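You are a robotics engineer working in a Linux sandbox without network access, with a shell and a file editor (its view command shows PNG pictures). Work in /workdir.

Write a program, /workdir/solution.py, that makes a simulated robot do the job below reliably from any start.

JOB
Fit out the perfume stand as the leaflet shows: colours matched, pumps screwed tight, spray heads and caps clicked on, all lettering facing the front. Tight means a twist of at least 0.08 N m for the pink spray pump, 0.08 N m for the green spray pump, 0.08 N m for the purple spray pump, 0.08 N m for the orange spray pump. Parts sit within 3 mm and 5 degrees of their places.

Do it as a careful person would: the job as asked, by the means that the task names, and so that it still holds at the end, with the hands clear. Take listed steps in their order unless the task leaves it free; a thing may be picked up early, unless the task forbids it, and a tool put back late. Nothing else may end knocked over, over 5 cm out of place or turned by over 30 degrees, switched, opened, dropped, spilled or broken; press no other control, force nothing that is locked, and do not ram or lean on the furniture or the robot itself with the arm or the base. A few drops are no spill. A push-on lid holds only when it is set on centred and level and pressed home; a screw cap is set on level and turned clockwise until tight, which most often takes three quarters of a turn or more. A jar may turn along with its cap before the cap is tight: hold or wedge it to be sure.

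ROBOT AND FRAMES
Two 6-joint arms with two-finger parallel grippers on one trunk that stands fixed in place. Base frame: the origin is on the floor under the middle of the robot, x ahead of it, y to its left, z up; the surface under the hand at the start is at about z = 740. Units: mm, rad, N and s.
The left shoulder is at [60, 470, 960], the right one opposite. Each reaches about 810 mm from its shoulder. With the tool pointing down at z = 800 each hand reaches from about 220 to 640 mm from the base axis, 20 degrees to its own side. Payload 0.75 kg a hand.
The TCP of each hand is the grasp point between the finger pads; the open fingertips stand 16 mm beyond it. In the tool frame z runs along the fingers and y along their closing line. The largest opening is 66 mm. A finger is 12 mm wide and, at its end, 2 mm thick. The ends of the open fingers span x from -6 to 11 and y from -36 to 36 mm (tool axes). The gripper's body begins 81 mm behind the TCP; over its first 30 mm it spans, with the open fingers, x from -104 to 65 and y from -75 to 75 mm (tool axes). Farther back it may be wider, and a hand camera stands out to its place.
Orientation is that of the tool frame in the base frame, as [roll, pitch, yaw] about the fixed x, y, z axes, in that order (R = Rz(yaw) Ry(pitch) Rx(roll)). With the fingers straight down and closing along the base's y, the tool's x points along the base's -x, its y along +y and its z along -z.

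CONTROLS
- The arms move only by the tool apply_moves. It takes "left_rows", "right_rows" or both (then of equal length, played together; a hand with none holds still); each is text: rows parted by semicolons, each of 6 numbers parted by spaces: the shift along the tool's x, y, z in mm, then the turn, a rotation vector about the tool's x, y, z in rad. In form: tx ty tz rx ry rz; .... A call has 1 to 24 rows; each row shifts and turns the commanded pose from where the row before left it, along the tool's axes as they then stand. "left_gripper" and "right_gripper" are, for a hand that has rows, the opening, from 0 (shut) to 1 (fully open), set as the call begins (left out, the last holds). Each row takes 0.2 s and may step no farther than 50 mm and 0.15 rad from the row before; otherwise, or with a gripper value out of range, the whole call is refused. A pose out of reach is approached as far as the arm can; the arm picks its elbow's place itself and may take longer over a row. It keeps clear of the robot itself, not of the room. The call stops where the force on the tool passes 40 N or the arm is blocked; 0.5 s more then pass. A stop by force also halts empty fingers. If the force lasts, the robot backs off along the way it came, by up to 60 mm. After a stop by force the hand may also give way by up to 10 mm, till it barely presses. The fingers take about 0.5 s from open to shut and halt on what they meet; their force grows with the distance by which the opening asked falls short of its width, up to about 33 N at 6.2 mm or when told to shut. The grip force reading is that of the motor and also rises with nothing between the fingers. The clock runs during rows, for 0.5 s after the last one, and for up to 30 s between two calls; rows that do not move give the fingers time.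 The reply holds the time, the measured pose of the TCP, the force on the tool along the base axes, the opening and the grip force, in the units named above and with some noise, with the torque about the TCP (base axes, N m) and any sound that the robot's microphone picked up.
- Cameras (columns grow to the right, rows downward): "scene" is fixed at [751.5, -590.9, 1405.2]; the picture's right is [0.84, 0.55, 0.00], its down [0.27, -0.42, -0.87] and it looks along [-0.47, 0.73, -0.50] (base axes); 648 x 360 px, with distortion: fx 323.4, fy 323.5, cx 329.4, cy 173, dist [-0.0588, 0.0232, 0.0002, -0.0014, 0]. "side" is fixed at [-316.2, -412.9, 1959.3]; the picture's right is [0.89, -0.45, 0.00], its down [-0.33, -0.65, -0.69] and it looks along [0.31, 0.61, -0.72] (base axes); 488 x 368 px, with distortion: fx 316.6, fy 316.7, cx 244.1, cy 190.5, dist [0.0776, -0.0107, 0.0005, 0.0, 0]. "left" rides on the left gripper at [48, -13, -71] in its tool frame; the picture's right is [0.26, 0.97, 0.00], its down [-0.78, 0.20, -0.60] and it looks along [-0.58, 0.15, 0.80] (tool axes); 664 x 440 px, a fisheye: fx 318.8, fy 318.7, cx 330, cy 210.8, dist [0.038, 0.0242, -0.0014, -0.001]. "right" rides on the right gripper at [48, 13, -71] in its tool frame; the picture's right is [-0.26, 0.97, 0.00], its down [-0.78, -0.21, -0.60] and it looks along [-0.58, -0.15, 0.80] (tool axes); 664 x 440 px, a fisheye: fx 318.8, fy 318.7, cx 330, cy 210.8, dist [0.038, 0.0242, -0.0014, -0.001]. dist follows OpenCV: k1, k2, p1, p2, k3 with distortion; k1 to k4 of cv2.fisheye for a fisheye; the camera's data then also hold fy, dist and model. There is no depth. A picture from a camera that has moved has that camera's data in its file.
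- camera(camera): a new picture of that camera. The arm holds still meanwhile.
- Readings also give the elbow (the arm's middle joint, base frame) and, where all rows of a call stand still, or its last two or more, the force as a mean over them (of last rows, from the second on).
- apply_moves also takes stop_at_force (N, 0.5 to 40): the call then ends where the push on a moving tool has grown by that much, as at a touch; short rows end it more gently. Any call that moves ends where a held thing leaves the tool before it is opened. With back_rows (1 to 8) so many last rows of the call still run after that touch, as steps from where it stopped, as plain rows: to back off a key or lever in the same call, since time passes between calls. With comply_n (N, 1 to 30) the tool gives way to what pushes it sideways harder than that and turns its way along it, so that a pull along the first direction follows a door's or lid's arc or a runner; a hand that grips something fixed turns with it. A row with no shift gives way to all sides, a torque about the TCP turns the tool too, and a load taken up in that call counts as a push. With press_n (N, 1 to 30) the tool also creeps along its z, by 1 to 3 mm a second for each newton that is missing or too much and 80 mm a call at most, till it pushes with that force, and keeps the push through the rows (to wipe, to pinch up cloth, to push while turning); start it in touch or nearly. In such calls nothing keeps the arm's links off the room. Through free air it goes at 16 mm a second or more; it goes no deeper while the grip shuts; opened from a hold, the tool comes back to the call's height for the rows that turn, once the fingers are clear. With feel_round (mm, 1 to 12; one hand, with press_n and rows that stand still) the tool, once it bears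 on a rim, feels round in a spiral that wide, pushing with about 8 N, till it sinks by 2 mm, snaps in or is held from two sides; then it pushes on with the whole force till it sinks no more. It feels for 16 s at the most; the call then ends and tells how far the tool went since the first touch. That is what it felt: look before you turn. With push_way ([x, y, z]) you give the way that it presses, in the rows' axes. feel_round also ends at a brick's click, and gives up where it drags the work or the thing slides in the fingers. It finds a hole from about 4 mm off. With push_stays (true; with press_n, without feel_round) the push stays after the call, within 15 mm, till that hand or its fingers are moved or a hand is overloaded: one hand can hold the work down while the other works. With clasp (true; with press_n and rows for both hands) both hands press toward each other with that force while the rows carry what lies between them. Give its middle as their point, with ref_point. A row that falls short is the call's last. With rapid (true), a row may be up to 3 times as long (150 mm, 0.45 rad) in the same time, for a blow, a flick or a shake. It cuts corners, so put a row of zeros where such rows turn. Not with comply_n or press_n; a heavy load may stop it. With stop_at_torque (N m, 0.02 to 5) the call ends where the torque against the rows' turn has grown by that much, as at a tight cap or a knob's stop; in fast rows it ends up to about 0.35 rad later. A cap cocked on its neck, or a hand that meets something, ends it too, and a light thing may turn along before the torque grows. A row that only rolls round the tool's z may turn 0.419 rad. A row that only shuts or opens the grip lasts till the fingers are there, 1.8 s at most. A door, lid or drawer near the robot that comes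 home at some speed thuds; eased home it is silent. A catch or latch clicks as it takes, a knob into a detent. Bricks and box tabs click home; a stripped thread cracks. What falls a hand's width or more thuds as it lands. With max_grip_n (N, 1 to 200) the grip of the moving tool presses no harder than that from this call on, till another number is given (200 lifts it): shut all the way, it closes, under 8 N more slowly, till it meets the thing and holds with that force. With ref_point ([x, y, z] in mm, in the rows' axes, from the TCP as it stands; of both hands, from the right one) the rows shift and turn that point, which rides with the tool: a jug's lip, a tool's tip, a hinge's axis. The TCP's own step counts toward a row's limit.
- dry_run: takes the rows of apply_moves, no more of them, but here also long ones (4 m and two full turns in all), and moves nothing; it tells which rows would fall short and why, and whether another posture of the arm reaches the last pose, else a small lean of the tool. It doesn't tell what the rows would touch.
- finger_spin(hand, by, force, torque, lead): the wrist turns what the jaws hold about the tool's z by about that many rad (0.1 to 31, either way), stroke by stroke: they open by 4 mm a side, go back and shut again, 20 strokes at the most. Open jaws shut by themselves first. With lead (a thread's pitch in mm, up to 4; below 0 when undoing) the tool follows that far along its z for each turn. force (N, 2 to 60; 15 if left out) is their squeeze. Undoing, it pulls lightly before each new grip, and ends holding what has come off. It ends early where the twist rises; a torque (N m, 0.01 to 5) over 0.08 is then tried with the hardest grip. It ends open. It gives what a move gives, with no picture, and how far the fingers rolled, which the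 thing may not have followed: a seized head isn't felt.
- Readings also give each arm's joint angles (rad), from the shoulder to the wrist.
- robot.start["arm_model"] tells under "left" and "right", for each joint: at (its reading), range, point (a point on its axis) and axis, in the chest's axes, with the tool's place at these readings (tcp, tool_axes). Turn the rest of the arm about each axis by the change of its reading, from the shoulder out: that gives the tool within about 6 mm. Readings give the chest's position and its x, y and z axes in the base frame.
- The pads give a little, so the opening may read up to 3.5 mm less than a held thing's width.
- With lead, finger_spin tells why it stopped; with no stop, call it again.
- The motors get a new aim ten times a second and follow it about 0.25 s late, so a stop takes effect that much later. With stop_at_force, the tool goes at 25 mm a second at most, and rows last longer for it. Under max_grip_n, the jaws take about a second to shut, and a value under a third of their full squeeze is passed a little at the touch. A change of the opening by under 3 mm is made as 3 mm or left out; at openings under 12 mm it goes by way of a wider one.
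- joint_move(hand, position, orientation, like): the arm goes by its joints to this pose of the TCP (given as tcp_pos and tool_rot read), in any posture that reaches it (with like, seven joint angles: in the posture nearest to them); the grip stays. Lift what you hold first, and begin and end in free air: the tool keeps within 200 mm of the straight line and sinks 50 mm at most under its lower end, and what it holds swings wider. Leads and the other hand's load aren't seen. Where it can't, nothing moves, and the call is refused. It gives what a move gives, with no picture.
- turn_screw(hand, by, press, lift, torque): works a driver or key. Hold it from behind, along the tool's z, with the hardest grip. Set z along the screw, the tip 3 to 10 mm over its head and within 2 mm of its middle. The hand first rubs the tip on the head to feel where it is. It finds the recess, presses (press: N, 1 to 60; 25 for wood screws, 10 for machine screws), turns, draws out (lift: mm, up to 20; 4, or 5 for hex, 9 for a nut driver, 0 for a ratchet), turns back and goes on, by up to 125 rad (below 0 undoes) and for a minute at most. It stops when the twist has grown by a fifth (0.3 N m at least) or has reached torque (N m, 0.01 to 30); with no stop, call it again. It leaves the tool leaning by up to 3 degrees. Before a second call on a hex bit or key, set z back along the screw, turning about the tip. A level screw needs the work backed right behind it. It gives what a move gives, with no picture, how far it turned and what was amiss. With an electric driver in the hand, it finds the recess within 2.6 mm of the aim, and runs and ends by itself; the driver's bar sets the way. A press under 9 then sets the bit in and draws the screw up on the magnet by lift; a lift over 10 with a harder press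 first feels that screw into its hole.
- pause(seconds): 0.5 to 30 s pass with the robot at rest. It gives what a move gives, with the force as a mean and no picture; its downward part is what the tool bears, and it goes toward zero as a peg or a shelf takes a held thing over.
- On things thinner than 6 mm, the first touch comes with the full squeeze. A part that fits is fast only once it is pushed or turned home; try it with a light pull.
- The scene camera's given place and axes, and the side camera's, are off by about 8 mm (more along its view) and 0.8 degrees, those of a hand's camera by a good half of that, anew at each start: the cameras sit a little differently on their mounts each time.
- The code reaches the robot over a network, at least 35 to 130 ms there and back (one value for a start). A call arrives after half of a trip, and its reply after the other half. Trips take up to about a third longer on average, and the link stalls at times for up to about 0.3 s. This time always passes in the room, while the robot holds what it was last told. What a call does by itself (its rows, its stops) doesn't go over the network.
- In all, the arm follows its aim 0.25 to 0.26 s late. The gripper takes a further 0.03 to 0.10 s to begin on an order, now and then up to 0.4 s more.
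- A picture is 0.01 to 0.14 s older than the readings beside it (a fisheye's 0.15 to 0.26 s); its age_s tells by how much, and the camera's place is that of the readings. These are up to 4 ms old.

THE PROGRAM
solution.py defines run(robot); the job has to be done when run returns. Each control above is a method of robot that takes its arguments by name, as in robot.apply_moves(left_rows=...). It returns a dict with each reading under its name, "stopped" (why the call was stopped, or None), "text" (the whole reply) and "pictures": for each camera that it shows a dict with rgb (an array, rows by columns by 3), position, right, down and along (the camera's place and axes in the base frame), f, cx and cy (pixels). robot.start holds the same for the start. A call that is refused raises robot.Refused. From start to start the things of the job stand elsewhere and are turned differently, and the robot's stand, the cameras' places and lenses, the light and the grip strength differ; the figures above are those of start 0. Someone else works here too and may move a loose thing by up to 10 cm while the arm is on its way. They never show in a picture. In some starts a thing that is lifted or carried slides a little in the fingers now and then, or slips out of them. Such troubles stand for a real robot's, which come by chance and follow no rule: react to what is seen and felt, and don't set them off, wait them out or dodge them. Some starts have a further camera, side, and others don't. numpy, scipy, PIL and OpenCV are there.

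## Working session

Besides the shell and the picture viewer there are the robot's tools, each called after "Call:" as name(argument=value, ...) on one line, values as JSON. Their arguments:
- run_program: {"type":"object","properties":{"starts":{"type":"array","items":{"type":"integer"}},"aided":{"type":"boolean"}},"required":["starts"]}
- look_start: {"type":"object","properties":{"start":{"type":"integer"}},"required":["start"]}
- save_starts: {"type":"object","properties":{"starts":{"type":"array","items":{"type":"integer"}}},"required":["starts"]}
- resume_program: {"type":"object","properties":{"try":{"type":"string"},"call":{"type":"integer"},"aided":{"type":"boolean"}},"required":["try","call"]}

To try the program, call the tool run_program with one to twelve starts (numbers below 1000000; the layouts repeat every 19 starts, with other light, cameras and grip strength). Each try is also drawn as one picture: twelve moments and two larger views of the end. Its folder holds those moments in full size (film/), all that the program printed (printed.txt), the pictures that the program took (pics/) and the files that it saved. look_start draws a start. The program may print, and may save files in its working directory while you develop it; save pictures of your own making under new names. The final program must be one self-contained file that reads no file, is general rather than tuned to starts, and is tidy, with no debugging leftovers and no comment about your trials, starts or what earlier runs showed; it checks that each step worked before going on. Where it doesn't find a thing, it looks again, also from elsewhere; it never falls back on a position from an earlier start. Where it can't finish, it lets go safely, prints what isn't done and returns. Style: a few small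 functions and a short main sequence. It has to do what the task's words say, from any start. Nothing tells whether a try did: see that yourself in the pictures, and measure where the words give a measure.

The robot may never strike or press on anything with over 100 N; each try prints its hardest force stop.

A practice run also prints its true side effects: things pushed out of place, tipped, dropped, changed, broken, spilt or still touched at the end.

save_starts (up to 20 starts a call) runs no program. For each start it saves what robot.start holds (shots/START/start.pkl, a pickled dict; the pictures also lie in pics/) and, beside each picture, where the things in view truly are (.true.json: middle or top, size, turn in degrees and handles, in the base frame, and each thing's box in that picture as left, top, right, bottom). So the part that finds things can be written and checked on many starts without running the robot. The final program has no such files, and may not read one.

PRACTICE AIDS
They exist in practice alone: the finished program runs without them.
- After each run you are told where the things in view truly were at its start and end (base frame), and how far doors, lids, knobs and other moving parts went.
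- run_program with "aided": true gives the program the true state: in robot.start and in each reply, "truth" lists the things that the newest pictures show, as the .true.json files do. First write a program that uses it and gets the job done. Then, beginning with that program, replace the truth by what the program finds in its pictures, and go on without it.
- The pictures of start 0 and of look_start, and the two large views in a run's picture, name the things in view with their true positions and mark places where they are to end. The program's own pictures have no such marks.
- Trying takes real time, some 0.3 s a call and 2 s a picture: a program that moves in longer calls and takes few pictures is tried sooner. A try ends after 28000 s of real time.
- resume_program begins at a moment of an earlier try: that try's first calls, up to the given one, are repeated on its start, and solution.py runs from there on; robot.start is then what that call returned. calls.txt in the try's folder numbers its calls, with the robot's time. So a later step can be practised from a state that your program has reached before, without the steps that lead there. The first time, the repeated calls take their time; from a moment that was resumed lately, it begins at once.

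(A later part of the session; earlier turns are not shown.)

```bash
cd /workdir && echo == 96; grep -E "TRANSFER|TROUBLE|SCREW|identify pink head|gone|grip " runs/022_start96/trace.txt | sed -n '/green pump/,$p' | cut -c1-170 | head -50; echo == 97; sed -n '/TRANSFER pink cap/,$p' runs/022_start97/trace.txt | grep -v -E " (lead|glide|stand|stack) " | cut -c1-170 | head -70
```

```text
== 96
c232 t378 v64 TRANSFER green pump right lean [0.01 0.  ] False [441.61 -87.46 801.  ]
c243 t402 v66 grip 18.70 22.30
c258 t421 v67 TRANSFER green pump left lean [29.89 30.  ] True [437.39 166.13 812.49]
c269 t442 v69 grip 22.10 22.60
c269 t442 v69 TROUBLE the fingers did not close well on the green pump 
c272 t445 v69 TRANSFER green pump left lean [29.9 30. ] True [437.39 166.13 812.49]
c281 t457 v71 grip 22.10 23.10
c281 t457 v71 TROUBLE the fingers did not close well on the green pump 
c284 t460 v71 TRANSFER purple pump left lean [20. 20.] True [419.24 112.09 812.49]
c293 t471 v73 grip 18.40 22.50
c313 t497 v76 SCREW purple pump left 0
c322 t512 v78 grip 18.40 32.50
c331 t530 v78 grip 18.70 33.00
c334 t538 v78 TRANSFER orange pump right lean [20. 20.] True [401.2   58.03 812.75]
c345 t559 v80 grip 18.40 22.50
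c364 t583 v83 SCREW orange pump left 0
c374 t606 v85 grip 18.70 32.60
c383 t624 v85 grip 18.70 33.30
c386 t632 v85 TRANSFER green pump left lean [39.9 40. ] True [437.39 165.68 812.65]
c395 t647 v87 grip 18.40 22.40
c414 t671 v90 SCREW green pump left 0
c423 t687 v92 grip 18.70 32.70
c432 t705 v92 grip 18.70 32.90
c435 t713 v92 TRANSFER pink head right lean [0. 0.] False [260.  15. 740.]
c446 t736 v94 grip 11.90 25.20
c456 t749 v95 TRANSFER pink head left lean [0.41 0.06] True [455.12 219.84 829.6 ]
c461 t761 v97 TROUBLE the pink head is not where it was 
c475 t787 v102 identify pink head None [ 0.5 -0.5]
c500 t826 v114 identify pink head None [ 0.5 -0.5]
c500 t826 v114 TROUBLE the pink head is not to be seen 
c503 t832 v114 TRANSFER green head left lean [5.01 4.96] True [436.41 165.51 828.29]
c514 t851 v116 grip 11.90 25.60
c529 t869 v119 TRANSFER purple head left lean [20.   20.01] True [418.16 111.28 829.  ]
c538 t882 v121 grip 12.20 23.50
c553 t900 v124 TRANSFER orange head left lean [15.01 14.98] True [400.8   57.39 827.87]
c562 t912 v126 grip 12.20 25.30
c589 t954 v134 identify pink head None [ 0.5 -0.5]
c614 t991 v146 identify pink head None [ 0.5 -0.5]
c614 t991 v146 TROUBLE the pink head is not to be seen 
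c628 t1021 v151 identify pink head None [ 0.5 -0.5]
c653 t1059 v163 identify pink head None [ 0.5 -0.5]
c653 t1059 v163 TROUBLE the pink head is not to be seen 
c667 t1088 v168 identify pink head None [ 0.5 -0.5]
c693 t1129 v180 identify pink head None [ 0.5 -0.5]
c693 t1129 v180 TROUBLE the pink head is not to be seen 
c709 t1164 v185 identify pink head None [ 0.5 -0.5]
c734 t1202 v197 identify pink head None [ 0.5 -0.5]
c734 t1202 v197 TROUBLE the pink head is not to be seen 
c750 t1238 v202 identify pink head None [ 0.5 -0.5]
c775 t1277 v214 identify pink head None [ 0.5 -0.5]
== 97
c655 t1108 v130 TRANSFER pink cap right lean [14.96 14.93] True [477.94 -33.43 810.62]
c660 t1119 v132 locate pink cap [-1.12 -0.59  0.77] [-0.    0.07 -0.27] 1.63
c665 t1126 v132 grip 26.10 17.90
c670 t1133 v134 hold pink cap [0.45 0.19 0.3 ] [-0.06  0.59  0.05] [0.8] 202 26.10
c672 t1134 v135 hold pink cap [ 0.05  0.05 -0.07] [-0.4  -0.15  0.06] [0.96] 90 26.10
c685 t1149 v137 hold pink cap [ 0.51  0.06 -0.67] [ 0.29  2.55 -0.08] [0.85] 204 26.10
c687 t1151 v138 hold pink cap [-0.03  0.03  0.04] [-0.23  0.08 -0.04] [0.88] 91 26.10
c700 t1165 v140 hold pink cap [-0.26 -0.03 -0.08] [ 0.95  6.98 -0.1 ] [0.85] 214 26.10
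c702 t1167 v141 hold pink cap [-0.67  0.    0.3 ] [ 0.06  1.8  -0.03] [0.86] 107 26.10
c710 t1177 v141 push 9 -1.37 (5.40 6.20 12.50) 3
c711 t1180 v141 TEXT stopped in row 6 (right hand): the held thing left the tool; the commanded pose is now the measured one heard: snap stopped in row 6 (right hand): th
c711 t1180 v141 TROUBLE the right arm was stopped in row 6 (right hand): the held thing left the tool; the commanded pose is now the measured one 
c724 t1203 v146 identify pink cap None [ 0.5  -4.96]
c750 t1246 v158 identify pink cap None [ 0.5  -4.96]
c750 t1246 v158 TROUBLE the pink cap is not to be seen 
c753 t1252 v158 plan 3.80
c753 t1252 v158 TRANSFER green cap right lean [29.99 29.97] True [482.13  22.65 811.75]
c757 t1259 v160 locate green cap [-0.87 -0.84  0.36] [-0.01  0.04 -1.41] 2.09
c762 t1267 v160 grip 25.80 16.80
c767 t1274 v162 hold green cap [0.88 0.14 0.19] [ 0.15  0.64 -0.09] [0.97] 211 25.20
c769 t1276 v163 hold green cap [ 0.16 -0.02 -0.02] [ 0.06 -0.42 -0.05] [0.89] 111 25.20
c782 t1290 v165 hold green cap [ 0.09  0.04 -0.03] [ 0.03 -0.14 -0.04] [0.97] 220 25.20
c784 t1292 v166 hold green cap [-0.02 -0.02  0.02] [ 0.03 -0.1  -0.05] [0.89] 111 25.20
c792 t1302 v166 TEXT None heard: snap
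c792 t1302 v166 push 9 -1.96 (8.30 10.90 14.00) 5
c797 t1310 v167 inspect purple cap True [ 1.14 -0.11]
c797 t1310 v167 plan 25.50
c797 t1310 v167 TRANSFER purple cap right lean [10.22 10.  ] False [ 619.85 -387.94  753.1 ]
c801 t1315 v169 locate purple cap [-0.72  0.06 -0.54] [ 0.23 -0.28 -0.53] 1.84
c806 t1323 v169 grip 23.10 18.20
c806 t1323 v169 TROUBLE the fingers did not close well on the purple cap 
c809 t1328 v169 plan 26.10
c809 t1328 v169 TRANSFER purple cap right lean [10.56 10.  ] False [ 619.85 -387.94  753.1 ]
c814 t1337 v171 locate purple cap [-3.3   0.01  0.5 ] [ 0.15 -0.1  -0.54] 2.00
c819 t1345 v171 grip 24.00 19.10
c823 t1354 v172 hold purple cap [-0.07  0.15 -3.62] [-0.    1.57 -0.18] [0.5  0.26 0.47 0.23 0.11 0.22 0.23 0.14 0.08] 102 23.70
c825 t1356 v173 hold purple cap [-0.   -0.03 -0.13] [-0.01  0.9  -0.07] [0.47 0.21 0.38 0.34 0.22 0.38 0.2  0.11 0.14] 111 23.70
c829 t1361 v173 push 2 2.00 (6.70 1.40 10.00) 5
c832 t1365 v173 plan 9.40
c832 t1365 v173 TRANSFER purple cap right lean [31.66 59.93] True [486.71  79.05 810.45]
c837 t1377 v175 locate purple cap [ 2.33  0.33 -4.31] [-0.16  0.06 -0.09] 1.47
c842 t1385 v175 grip 26.10 18.60
c848 t1397 v177 hold purple cap [-0.19 -0.01  0.28] [-0.03  0.72  0.03] [0.85] 227 26.10
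c850 t1399 v178 hold purple cap [-0.43  0.04  0.16] [ 0.05  1.61 -0.02] [0.87] 122 26.10
c857 t1409 v178 TEXT None heard: snap
c857 t1409 v178 push 9 -3.04 (-7.20 -16.40 12.70) 6
c860 t1414 v178 plan 11.20
c860 t1414 v178 TRANSFER orange cap right lean [39.99 40.  ] False [405. 135. 740.]
c864 t1421 v180 locate orange cap [-0.03 -1.91  0.46] [-0.01  0.01  0.76] 1.70
c869 t1429 v180 grip 24.90 19.00
c872 t1435 v181 hold orange cap [0.63 0.01 0.62] [-0.48 -0.38  0.02] [1.] 113 24.90
c876 t1440 v181 push 2 0.93 (2.00 -0.60 4.40) 6
c879 t1444 v181 plan 0.50
c879 t1444 v181 TRANSFER orange cap left lean [1.04 0.09] True [491.29 136.85 810.41]
c885 t1457 v183 locate orange cap [0. 0. 0.] [ 0. -0. -0.] 0.00
c885 t1457 v183 TROUBLE the orange cap is not where it was 
c899 t1484 v188 identify orange cap ([361.38 116.46 738.27] [-0.  0.  1.]) [ 0.5 -4.5]
c899 t1484 v188 plan 0.40
c899 t1484 v188 TRANSFER orange cap left lean [0.04 0.09] True [491.29 136.85 810.41]
c903 t1490 v190 locate orange cap [0.16 0.78 0.36] [-0.01  0.02  0.25] 1.81
c908 t1497 v190 grip 25.20 18.10
c913 t1504 v192 hold orange cap [ 0.17  0.14 -0.65] [0.37 0.63 0.02] [0.8] 166 25.20
c915 t1506 v193 hold orange cap [ 0.09  0.02 -0.25] [-0.02 -0.31  0.02] [0.77] 65 25.20
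c922 t1515 v193 TEXT None heard: snap
c922 t1515 v193 push 9 -1.50 (-2.60 2.30 10.60) 2
c936 t1544 v198 identify pink cap None [ 0.5  -4.96]
c962 t1586 v210 identify pink cap None [ 0.5  -4.96]
c962 t1586 v210 TROUBLE the pink cap is not to be seen 
c975 t1608 v215 identify pink cap None [ 0.5  -4.96]
c1001 t1650 v227 identify pink cap None [ 0.5  -4.96]
```

```bash
cd /workdir && wc -l src/*.py && ls
```

```text
   82 src/a_geom.py
  191 src/b_arm.py
  169 src/c_view.py
  108 src/d_stand.py
  142 src/e_parts.py
  236 src/f_find.py
  128 src/g_plan.py
  181 src/h_bench.py
  197 src/i_watch.py
  302 src/j_work.py
   49 src/k_main.py
 1785 total
X_3_left.pkl
X_3_right.pkl
X_4_left.pkl
X_4_right.pkl
__pycache__
allsim.sh
base0.py
base1.py
build.sh
dev.py
dims.py
e1.py
e2.py
e3.py
ed.py
env.sh
err.py
exp
fake.py
fingerfit.py
geo.py
kin.py
lay.py
mc.py
mont.py
pics
runs
sfit.pkl
sfit.py
shots
show.py
sim.py
solution.py
src
start0
t1.py
t10.py
t11.py
t12.py
t13.py
t14.py
t15.py
t16.py
t17.py
t18.py
t19.py
t2.py
t20.py
t21.py
t22.py
t23.py
t24.py
t25.py
t26.py
t27.py
t28.py
t29.py
t3.py
t30.py
t31.py
t32.py
t33.py
t34.py
t35.py
t36.py
t37.py
t38.py
t39.py
t4.py
t40.py
t41.py
t42.py
t43.py
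t44.py
t45.py
t46.py
t47.py
t48.py
t49.py
t5.py
t50.py
t51.py
t52.py
t53.py
t54.py
t6.py
t7.py
t8.py
t9.py
top.py
truth.py
v
```

```bash
cd /workdir && cat src/a_geom.py src/b_arm.py src/c_view.py
```

```text
"""Fits out the perfume stand: bottles, pumps, spray heads, caps and the name plate."""
import collections
import copy
import itertools

import cv2
import numpy as np
from scipy.spatial import ConvexHull, cKDTree
from scipy.spatial.transform import Rotation

inv, norm, rad = np.linalg.inv, np.linalg.norm, np.radians
X, Y, Z = np.eye(3)


# ---------------------------------------------------------------- geometry

def frame(turn=(0, 0, 0), at=(0, 0, 0)):
    """A 4 x 4 pose from a rotation (vector or matrix) and a position."""
    turn, pose = np.asarray(turn, float), np.eye(4)
    pose[:3, :3] = turn if turn.ndim == 2 else cv2.Rodrigues(turn)[0]
    pose[:3, 3] = at
    return pose


def shift(x=0, y=0, z=0):
    return frame(at=(x, y, z))


def turn_of(pose):
    return Rotation.from_matrix(pose[:3, :3]).as_rotvec()


def carry(pose, points):
    return np.asarray(points, float) @ pose[:3, :3].T + pose[:3, 3]


def unit(v):
    return v / (norm(v, axis=-1, keepdims=True) + 1e-12)


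def wrap(angle):
    return (angle + np.pi) % (2 * np.pi) - np.pi


def yaw_of(pose):
    return np.arctan2(pose[1, 0], pose[0, 0])


def between(a, b, share):
    """The pose that lies this share of the way from a to b."""
    pose = a @ frame(share * turn_of(inv(a) @ b))
    pose[:3, 3] = a[:3, 3] + share * (b[:3, 3] - a[:3, 3])
    return pose


# ---------------------------------------------------------------- arm kinematics

UPPER, CRANK, FOREARM, HAND = 300.0, 59.55, 300.0, 199.8
LOWEST = np.array([-2.9, -1.7, 0.42, -2.9, 0.2, -2.95])
HIGHEST = np.array([2.9, 1.17, 3.0, 2.9, 2.12, 2.95])


def forward(shoulder, q):
    return (frame(q[0] * Z, shoulder) @ frame(q[1] * Y) @ frame(q[2] * Y, (CRANK, 0, UPPER))
            @ frame(q[3] * Z) @ frame(q[4] * Y, (0, 0, FOREARM)) @ frame(q[5] * Z) @ shift(z=HAND))


def inverse(shoulder, poses):
    """Joint angles (elbow up, wrist bent down) for one or many tool poses; NaN where out of reach."""
    axes = poses[..., :3, :3]
    x, y, z = np.moveaxis(poses[..., :3, 3] - HAND * axes[..., 2] - shoulder, -1, 0)
    out, link, crank = np.hypot(x, y), np.hypot(UPPER, CRANK), np.arctan2(CRANK, UPPER)
    with np.errstate(invalid='ignore'):
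        bend = np.arccos((out ** 2 + z ** 2 - link ** 2 - FOREARM ** 2) / (2 * link * FOREARM))
    waist = np.arctan2(y, x)
    lean = np.arctan2(out, z) - np.arctan2(FOREARM * np.sin(bend), link + FOREARM * np.cos(bend))
    cw, sw, cp, sp = np.cos(waist), np.sin(waist), np.cos(lean + bend), np.sin(lean + bend)
    forearm = np.stack([np.stack([cw * cp, sw * cp, -sp], -1), np.stack([-sw, cw, 0 * cw], -1),
                        np.stack([cw * sp, sw * sp, cp], -1)], -2)
    w = forearm @ axes
    return np.stack([waist, lean - crank, bend + crank, np.arctan2(w[..., 1, 2], w[..., 0, 2]),
                     np.arccos(np.clip(w[..., 2, 2], -1, 1)), np.arctan2(w[..., 2, 1], -w[..., 2, 0])], -1)


# ---------------------------------------------------------------- one arm

OPEN = 66.0
FRICTION = np.array([2.1, 18.5, 6.6, 4.0, 3.6, 3.0]) / 1000
STIFFNESS = np.array([43, 265, 227, 78, 37, 10.4]) * 1000
STILL = '0 0 0 0 0 0'


class Trouble(Exception):
    """A step did not work out."""


class NoWay(Trouble):
    """No free path was found, and nothing has moved."""


class Blocked(Trouble):
    """The hand was kept from a place."""


def within_limits(q, margin=0.0):
    return ((q > LOWEST + margin) & (q < HIGHEST - margin)).all(-1)


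def read_pose(reply, side):
    return frame(Rotation.from_euler('xyz', reply[side + '_tool_rot']).as_matrix(), reply[side + '_tcp_pos'])


def joint_path(stops):
    """Joint angles, one set for each row, that lead through the stops."""
    path = []
    for start, end in zip(stops, stops[1:]):
        count = int(np.ceil(max(abs(end - start) / [0.07, 0.06, 0.08, 0.12, 0.12, 0.13]) - 1e-6))
        path += [start + (end - start) * (i + 1) / count for i in range(count)]
    return np.array(path or stops[-1:])


class Arm:
    """Moves a hand in true coordinates. Its errors are those of the joints, the base, the camera and the lens."""

    def __init__(self, robot, side):
        start = robot.start
        self.robot, self.side, self.sign = robot, side, 1 if side == 'left' else -1
        self.shoulder = np.add(start['chest position'], start['arm_model'][side]['point'][1])
        picture = start['pictures'][side]
        axes = Rotation.from_matrix(np.column_stack([picture[k] for k in ('right', 'down', 'along')]))
        self.drawn_mount = inv(read_pose(start, side)) @ frame(axes.as_matrix(), picture['position'])
        self.errors, self.white, self.snaps = np.zeros(16), np.ones(3), 0
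        self.read(start)
        self.aim = self.joints

    def read(self, reply):
        self.reply, self.snaps = reply, self.snaps + ('snap' in reply['text'].partition('heard')[2])
        self.joints = inverse(self.shoulder, read_pose(reply, self.side))
        self.opening = reply[self.side + '_opening']

    def tool(self, joints=None, errors=None):
        errors = self.errors if errors is None else errors
        return forward(self.shoulder + errors[6:9], (self.joints if joints is None else joints) + errors[:6])

    def mount(self, errors=None):
        errors = self.errors if errors is None else errors
        return self.drawn_mount @ frame(errors[12:15], errors[9:12])

    def solve(self, poses):
        return inverse(self.shoulder + self.errors[6:9], poses) - self.errors[:6]

    def reaches(self, poses, margin=0.0):
        return within_limits(self.solve(poses), margin)

    def lag(self, joints):
        """How far each joint's aim must lead it to overcome friction, and the sag under gravity."""
        spread = (norm(carry(self.tool(joints), -100 * Z)[:2] - self.shoulder[:2]) - 450) / 100
        shoulder = np.eye(6)[1] * spread / 1000
        return FRICTION + 3.4 * shoulder, -4.5 * shoulder

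    def preload(self, joints, force):
        """How far each joint's aim must lead it for the fingertips to push down with this force."""
        heights = [carry(self.tool(joints + 1e-4 * nudge), 10 * Z)[2] for nudge in np.eye(7, 6)]
        return force * (heights[6] - np.array(heights[:6])) / 1e-4 / STIFFNESS

    def play(self, rows, **options):
        for first in range(0, len(rows), 24):
            self.read(self.robot.apply_moves(**{self.side + '_rows': ';'.join(rows[first:first + 24])}, **options))
            if self.reply['stopped']:
                self.aim = self.joints
                raise Blocked('the %s arm was %s' % (self.side, self.reply['stopped']))

    def send(self, aims, rest=0, **options):
        """Sets the joints' aims one after the other, as rows."""
        pose, rows = forward(self.shoulder, self.aim), []
        for self.aim in aims:
            goal = forward(self.shoulder, self.aim)
            count = int(max(norm(goal[:3, 3] - pose[:3, 3]) / 48, norm(turn_of(inv(pose) @ goal)) / 0.145)) + 1
            for left in range(count, 0, -1):
                step = inv(pose) @ between(pose, goal, 1 / left)
                rows.append(' '.join('%.5f' % v for v in (*step[:3, 3], *turn_of(step))))
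                pose = pose @ step
        self.play(rows + [STILL] * rest, **options)

    def outcome(self, aims):
        """Where friction leaves the joints after these aims."""
        joints = self.joints
        for aim in aims:
            band, sag = self.lag(joints)
            joints = np.clip(joints, aim - sag - band, aim - sag + band)
        return joints

    def drive(self, aims, rest=0, **options):
        """Sends aims, and learns from where the joints come to rest how far the true aim has strayed."""
        begin, expected = self.joints, self.outcome(aims)
        self.send(aims, rest, **options)
        band, sag = self.lag(self.joints)
        lead = np.where(abs(self.joints - begin) > 0.002, self.aim - expected, self.aim - self.joints) - sag
        self.aim = self.joints + sag + np.clip(lead, -band, band)

    def lead(self, path):
        """The aims that take the joints along a path against their friction."""
        band, sag = self.lag(self.joints)
        last, slack, aims = self.joints, np.clip((self.aim - self.joints - sag) / band, -1, 1), []
        for q in path:
            moves = abs(q - last) > 0.0008
            slack, last = np.where(moves, np.sign(q - last), slack), np.where(moves, q, last)
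            band, sag = self.lag(q)
            aims.append(last + sag + slack * band)
        return aims

    def follow(self, path, rest=0, **options):
        self.drive(self.lead(path), rest, **options)

    def straight(self, goal, step):
        here = self.tool()
        count = int(max(norm(goal[:3, 3] - here[:3, 3]) / step, norm(turn_of(inv(here) @ goal)) / 0.1)) + 1
        path = self.solve(np.array([between(here, goal, (i + 1) / count) for i in range(count)]))
        if not within_limits(path, -0.06).all():
            raise NoWay('the %s hand cannot reach there' % self.side)
        return path

    def line(self, goal, step=12.0, **options):
        self.follow(self.straight(goal, step), **options)

    def glide(self, point, spot):
        """Lowers a point of the tool to a spot, with rows that do not turn: those are the most exact. Gives the miss."""
        aimed, here = forward(self.shoulder, self.aim), carry(self.tool(), point)
        way, move, aims = np.r_[spot[:2], min(spot[2], here[2] - 0.2)] - here, np.zeros(3), []
        for share in np.linspace(0, 1, int(norm(way) / 4) + 2)[1:]:
            for _ in range(20):
                aim = inverse(self.shoulder, shift(*move) @ aimed)
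                if np.isnan(aim).any():
                    raise NoWay('the %s hand cannot reach there' % self.side)
                move = move + 0.7 * (here + share * way - carry(self.tool(self.outcome(aims + [aim])), point))
            aims.append(aim)
        self.drive(aims)
        note('glide', move, carry(self.tool(), point) - spot)
        return carry(self.tool(), point) - spot

    def descend(self, goal, point, tolerance):
        """Comes down to a pose, most exactly with one point of the tool, and gives the miss there."""
        wrist = carry(goal, -HAND * Z) - self.shoulder
        slant = Z + 0.12 * np.sign(wrist[2]) * unit(wrist * [1, 1, 0])  # This keeps the elbow turning one way.
        self.line(shift(*17 * slant) @ goal)
        note('lead', carry(self.tool(), point) - carry(goal, point))
        for height in (8, 0, -0.5):
            miss = self.glide(point, carry(goal, point) + height * slant)
            if miss[2] > 7.5 or not height and norm(miss[:2]) < tolerance and miss[2] < 1.5:
                break
        return miss + height * slant

    def push(self, height, force):
        """Goes straight down towards a height and ends with a downward force. Gives the height that is left."""
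        aims = self.lead(self.straight(shift(z=min(height - self.tool()[2, 3], -1)) @ self.tool(), 3))
        self.send(aims + [aims[-1] + self.preload(self.joints, share * force)
                          for share in np.linspace(0, 1, int(force / 4) + 2)[1:]], 1)
        note('push', force, self.tool()[2, 3] - height, self.reply[self.side + '_contact_force'], self.snaps)
        return self.tool()[2, 3] - height

    def roll(self, angle, step, sink=0.0, **options):
        """Turns the last joint alone. Gives the twist that it is left with."""
        count = int(abs(angle) / step) + 1
        self.aim = inverse(self.shoulder, forward(self.shoulder, self.aim) @ frame(angle * Z, sink * Z))
        self.play(['0 0 %.4f 0 0 %.5f' % (sink / count, angle / count)] * count, **options)
        return self.reply[self.side + '_wrist_torque'][2]

    def relax(self):
        """Takes the load off the joints without moving them."""
        self.send(np.linspace(self.aim, self.joints + self.lag(self.joints)[1], 3)[1:])

    def grip(self, width, rest=3, **options):
        self.send([], rest, **{self.side + '_gripper': min(width / OPEN, 1)}, **options)


# ---------------------------------------------------------------- pictures

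TABLE, STAND_TOP = 740.0, 770.0
FINGER = np.array([[(x, y, z) for x in xs for y in ys] for xs, ys, z in (
    ((-1.2, 8.5), (-0.2, 2), 15.8), ((-22, 20.5), (5.7, 26.5), -42), ((-26, 29), (6.5, 32), -50),
    ((-26, 30), (7, 35), -62), ((-20, 26), (8, 38), -81))])


def fingers(opening):
    """The corners of both fingers' cross sections, from the tip back, in the tool frame."""
    return (FINGER + opening / 2 * Y) * np.array([[1, 1, 1], [1, -1, 1]])[:, None, None]


def sample(image, pixels):
    flat = pixels.reshape(-1, pixels.shape[-2], 2).astype(np.float32)
    out = cv2.remap(image, flat[..., 0], flat[..., 1], cv2.INTER_LINEAR)
    return out.reshape(pixels.shape[:-1] + image.shape[2:])


class View:
    """A picture from a hand's camera."""

    def __init__(self, arm, picture=None):
        picture = picture or arm.robot.camera(camera=arm.side)['pictures'][arm.side]
        self.arm, self.joints, self.opening = arm, arm.joints, arm.opening
        self.focal, self.centre = np.array([picture['f'], picture['fy']]), np.array([picture['cx'], picture['cy']])
        self.bend = np.r_[picture['dist'][::-1], 1]
        self.image = cv2.GaussianBlur(picture['rgb'].astype(np.float32), (0, 0), 0.7)
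        self.labels, self.load = {}, []
        self.place()

    def place(self):
        """Works out where the camera was and which pixels the fingers leave free."""
        self.eye = self.arm.tool(self.joints) @ self.arm.mount()
        free = np.zeros(self.image.shape[:2], np.uint8)
        free[3:-3, 3:-3] = 1
        for finger in carry(inv(self.arm.mount()), fingers(self.opening)):
            for a, b in zip(finger, finger[1:]):
                sections = [self.lens(a + share * (b - a)) for share in np.linspace(0, 1, 5)]
                for pair in zip(sections, sections[1:]):
                    cv2.fillConvexPoly(free, cv2.convexHull(np.vstack(pair).round().astype(np.int32)), 0)
        self.free = cv2.erode(free, np.ones((5, 5))).astype(np.float32)

    def paint(self, mask, solids, value, grow=0):
        """Draws convex solids into a mask."""
        for corners in solids:
            seen = carry(inv(self.eye), corners)
            if (seen[:, 2] > 0.2 * norm(seen, axis=1)).all():
                hull = cv2.convexHull((self.lens(seen) * 8).round().astype(np.int32))
                cv2.fillConvexPoly(mask, hull, value, shift=3)
                if grow:
                    cv2.polylines(mask, [hull], True, value, 2 * grow, shift=3)
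        return mask

    def past(self, solids):
        """This view without the pixels that the solids cover."""
        view = copy.copy(self)
        view.free = self.paint(self.free.copy(), solids, 0, 3)
        return view

    def lens(self, points, zoom=None):
        off = np.hypot(points[..., 0], points[..., 1]) + 1e-9
        angle = np.minimum(np.arctan2(off, points[..., 2]), 1.6)
        scale = angle * np.polyval(self.bend, angle ** 2) / off * (1 + (self.arm.errors[15] if zoom is None else zoom))
        return points[..., :2] * scale[..., None] * self.focal + self.centre

    def project(self, points):
        return self.lens(carry(inv(self.eye), points))

    def ray(self, pixels):
        flat = (np.asarray(pixels, float) - self.centre) / self.focal / (1 + self.arm.errors[15])
        angle = size = norm(flat, axis=-1, keepdims=True) + 1e-9
        for _ in range(8):
            angle = size / np.polyval(self.bend, angle ** 2)
        return np.concatenate([flat / size * np.sin(angle), np.cos(angle)], -1) @ self.eye[:3, :3].T

    def labels_at(self, pixels):
        if not self.labels:
            self.labels['all'] = labels_of(self.image, self.arm.white)
        column, row = np.moveaxis(np.clip(pixels + 0.5, 0, np.subtract(self.free.shape[::-1], 1)).astype(int), -1, 0)
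        return np.where(self.free[row, column] > 0, self.labels['all'][row, column], LABEL['hidden'])

    def from_above(self, grid):
        """The picture and its free pixels at a grid of points."""
        pixels = self.project(grid)
        return sample(self.image, pixels), sample(self.free, pixels) > 0.99


def level_grid(xs, ys, z):
    return np.stack(np.meshgrid(xs, ys, [z], indexing='ij'), -1)[:, :, 0]


def least_squares(residuals, sigma, scale, rounds=3, start=None):
    """Robust Gauss-Newton fit of values expected near zero. Gives the values and their covariance."""
    x = np.zeros(len(sigma)) if start is None else start / sigma
    for _ in range(rounds):
        miss = residuals(x * sigma)
        slope = np.array([residuals((x + 1e-4 * e) * sigma) - miss for e in np.eye(len(x))]) / 1e-4
        change = np.zeros(len(x))
        for _ in range(4):
            weighted = slope / (1 + ((miss + change @ slope) / scale) ** 2)
            normal = weighted @ slope.T + np.eye(len(x))
            change = -np.linalg.solve(normal, weighted @ miss + x)
        x = x + change
    return x * sigma, inv(normal) * np.outer(sigma, sigma)


class Edges:
    """Where a picture shows the edges on which given points of a model should lie."""

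    def __init__(self, view, pose, points, tangents, strength, reach, free=None):
        pixels = view.project(carry(pose, points))
        along = unit(view.project(carry(pose, points + 0.05 * tangents)) - pixels)
        self.view, self.points, self.normals = view, points, along[:, ::-1] * [-1, 1]
        offsets = np.arange(-reach - 2.5, reach + 2.6, 0.5)
        lines = pixels[:, None] + offsets[:, None] * self.normals[:, None]
        profile = sum(sample(view.image, lines + side * along[:, None]) for side in (-1.2, 0, 1.2)) / 3
        power, offsets = strength(profile), offsets[4:-4]
        peaks = np.where((power[:, 1:-1] >= power[:, 2:]) & (power[:, 1:-1] >= power[:, :-2]), power[:, 1:-1], 0)
        best = np.argmax(peaks * np.exp(-0.8 * (offsets[1:-1] / reach) ** 2), 1)
        a, b, c = (power[np.arange(len(best)), best + i] for i in range(3))
        self.offsets = offsets[best + 1] + 0.25 * np.clip((a - c) / (a - 2 * b + c - 1e-9), -1, 1)
        self.found = pixels + self.offsets[:, None] * self.normals
        self.free = sample(view.free if free is None else free, np.stack([pixels, self.found], 1)).min(1) > 0.99
        self.weights = np.clip((peaks[np.arange(len(best)), best] - 0.04) / 0.12, 0, 1) * self.free

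    def misses(self, in_camera, zoom=None):
        return ((self.view.lens(carry(in_camera, self.points), zoom) - self.found) * self.normals).sum(1) * self.weights

    def hits(self):
        return (abs(self.offsets) < 1) & (self.weights > 0.4)


def in_sight(edges):
    return sum(marks.free.sum() for marks in edges)


def share_found(edges, least=1):
    """Of the model's points that are in sight, the share that lies on edges."""
    return sum(marks.hits().sum() for marks in edges) / max(in_sight(edges), least)


def contrast(profile):
    """The step in brightness and in hue across each place of the profiles, relative to the brightness there."""
    inner, outer = profile[:, 2:-6], profile[:, 6:-2]
    step = (outer - inner) / ((outer + inner).mean(2, keepdims=True) / 2 + 15)
    return step.mean(2), norm(step - step.mean(2, keepdims=True), axis=2)


def any_edge(profile):
    bright, hue = contrast(profile)
    return np.hypot(0.7 * bright, 2 * hue)


def fit(match, pose, sigma, reaches, axes=None):
    """Moves a model onto its edges. Sigma holds the leeway: turns, then shifts, along the axes of a given pose."""
    axes = shift(*pose[:3, 3]) if axes is None else axes

    def moved(x):
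        return axes @ frame(x[:3], x[3:]) @ inv(axes) @ pose

    x, sigma = np.zeros(6), np.array(sigma, float)
    for reach in reaches:
        edges = match(moved(x), reach)
        x, spread = least_squares(lambda x: np.concatenate([e.misses(inv(e.view.eye) @ moved(x)) for e in edges]),
                                  sigma, max(reach / 5, 0.5), 1, x)
    return moved(x), match(moved(x), 2), np.sqrt(np.diag(spread))
```

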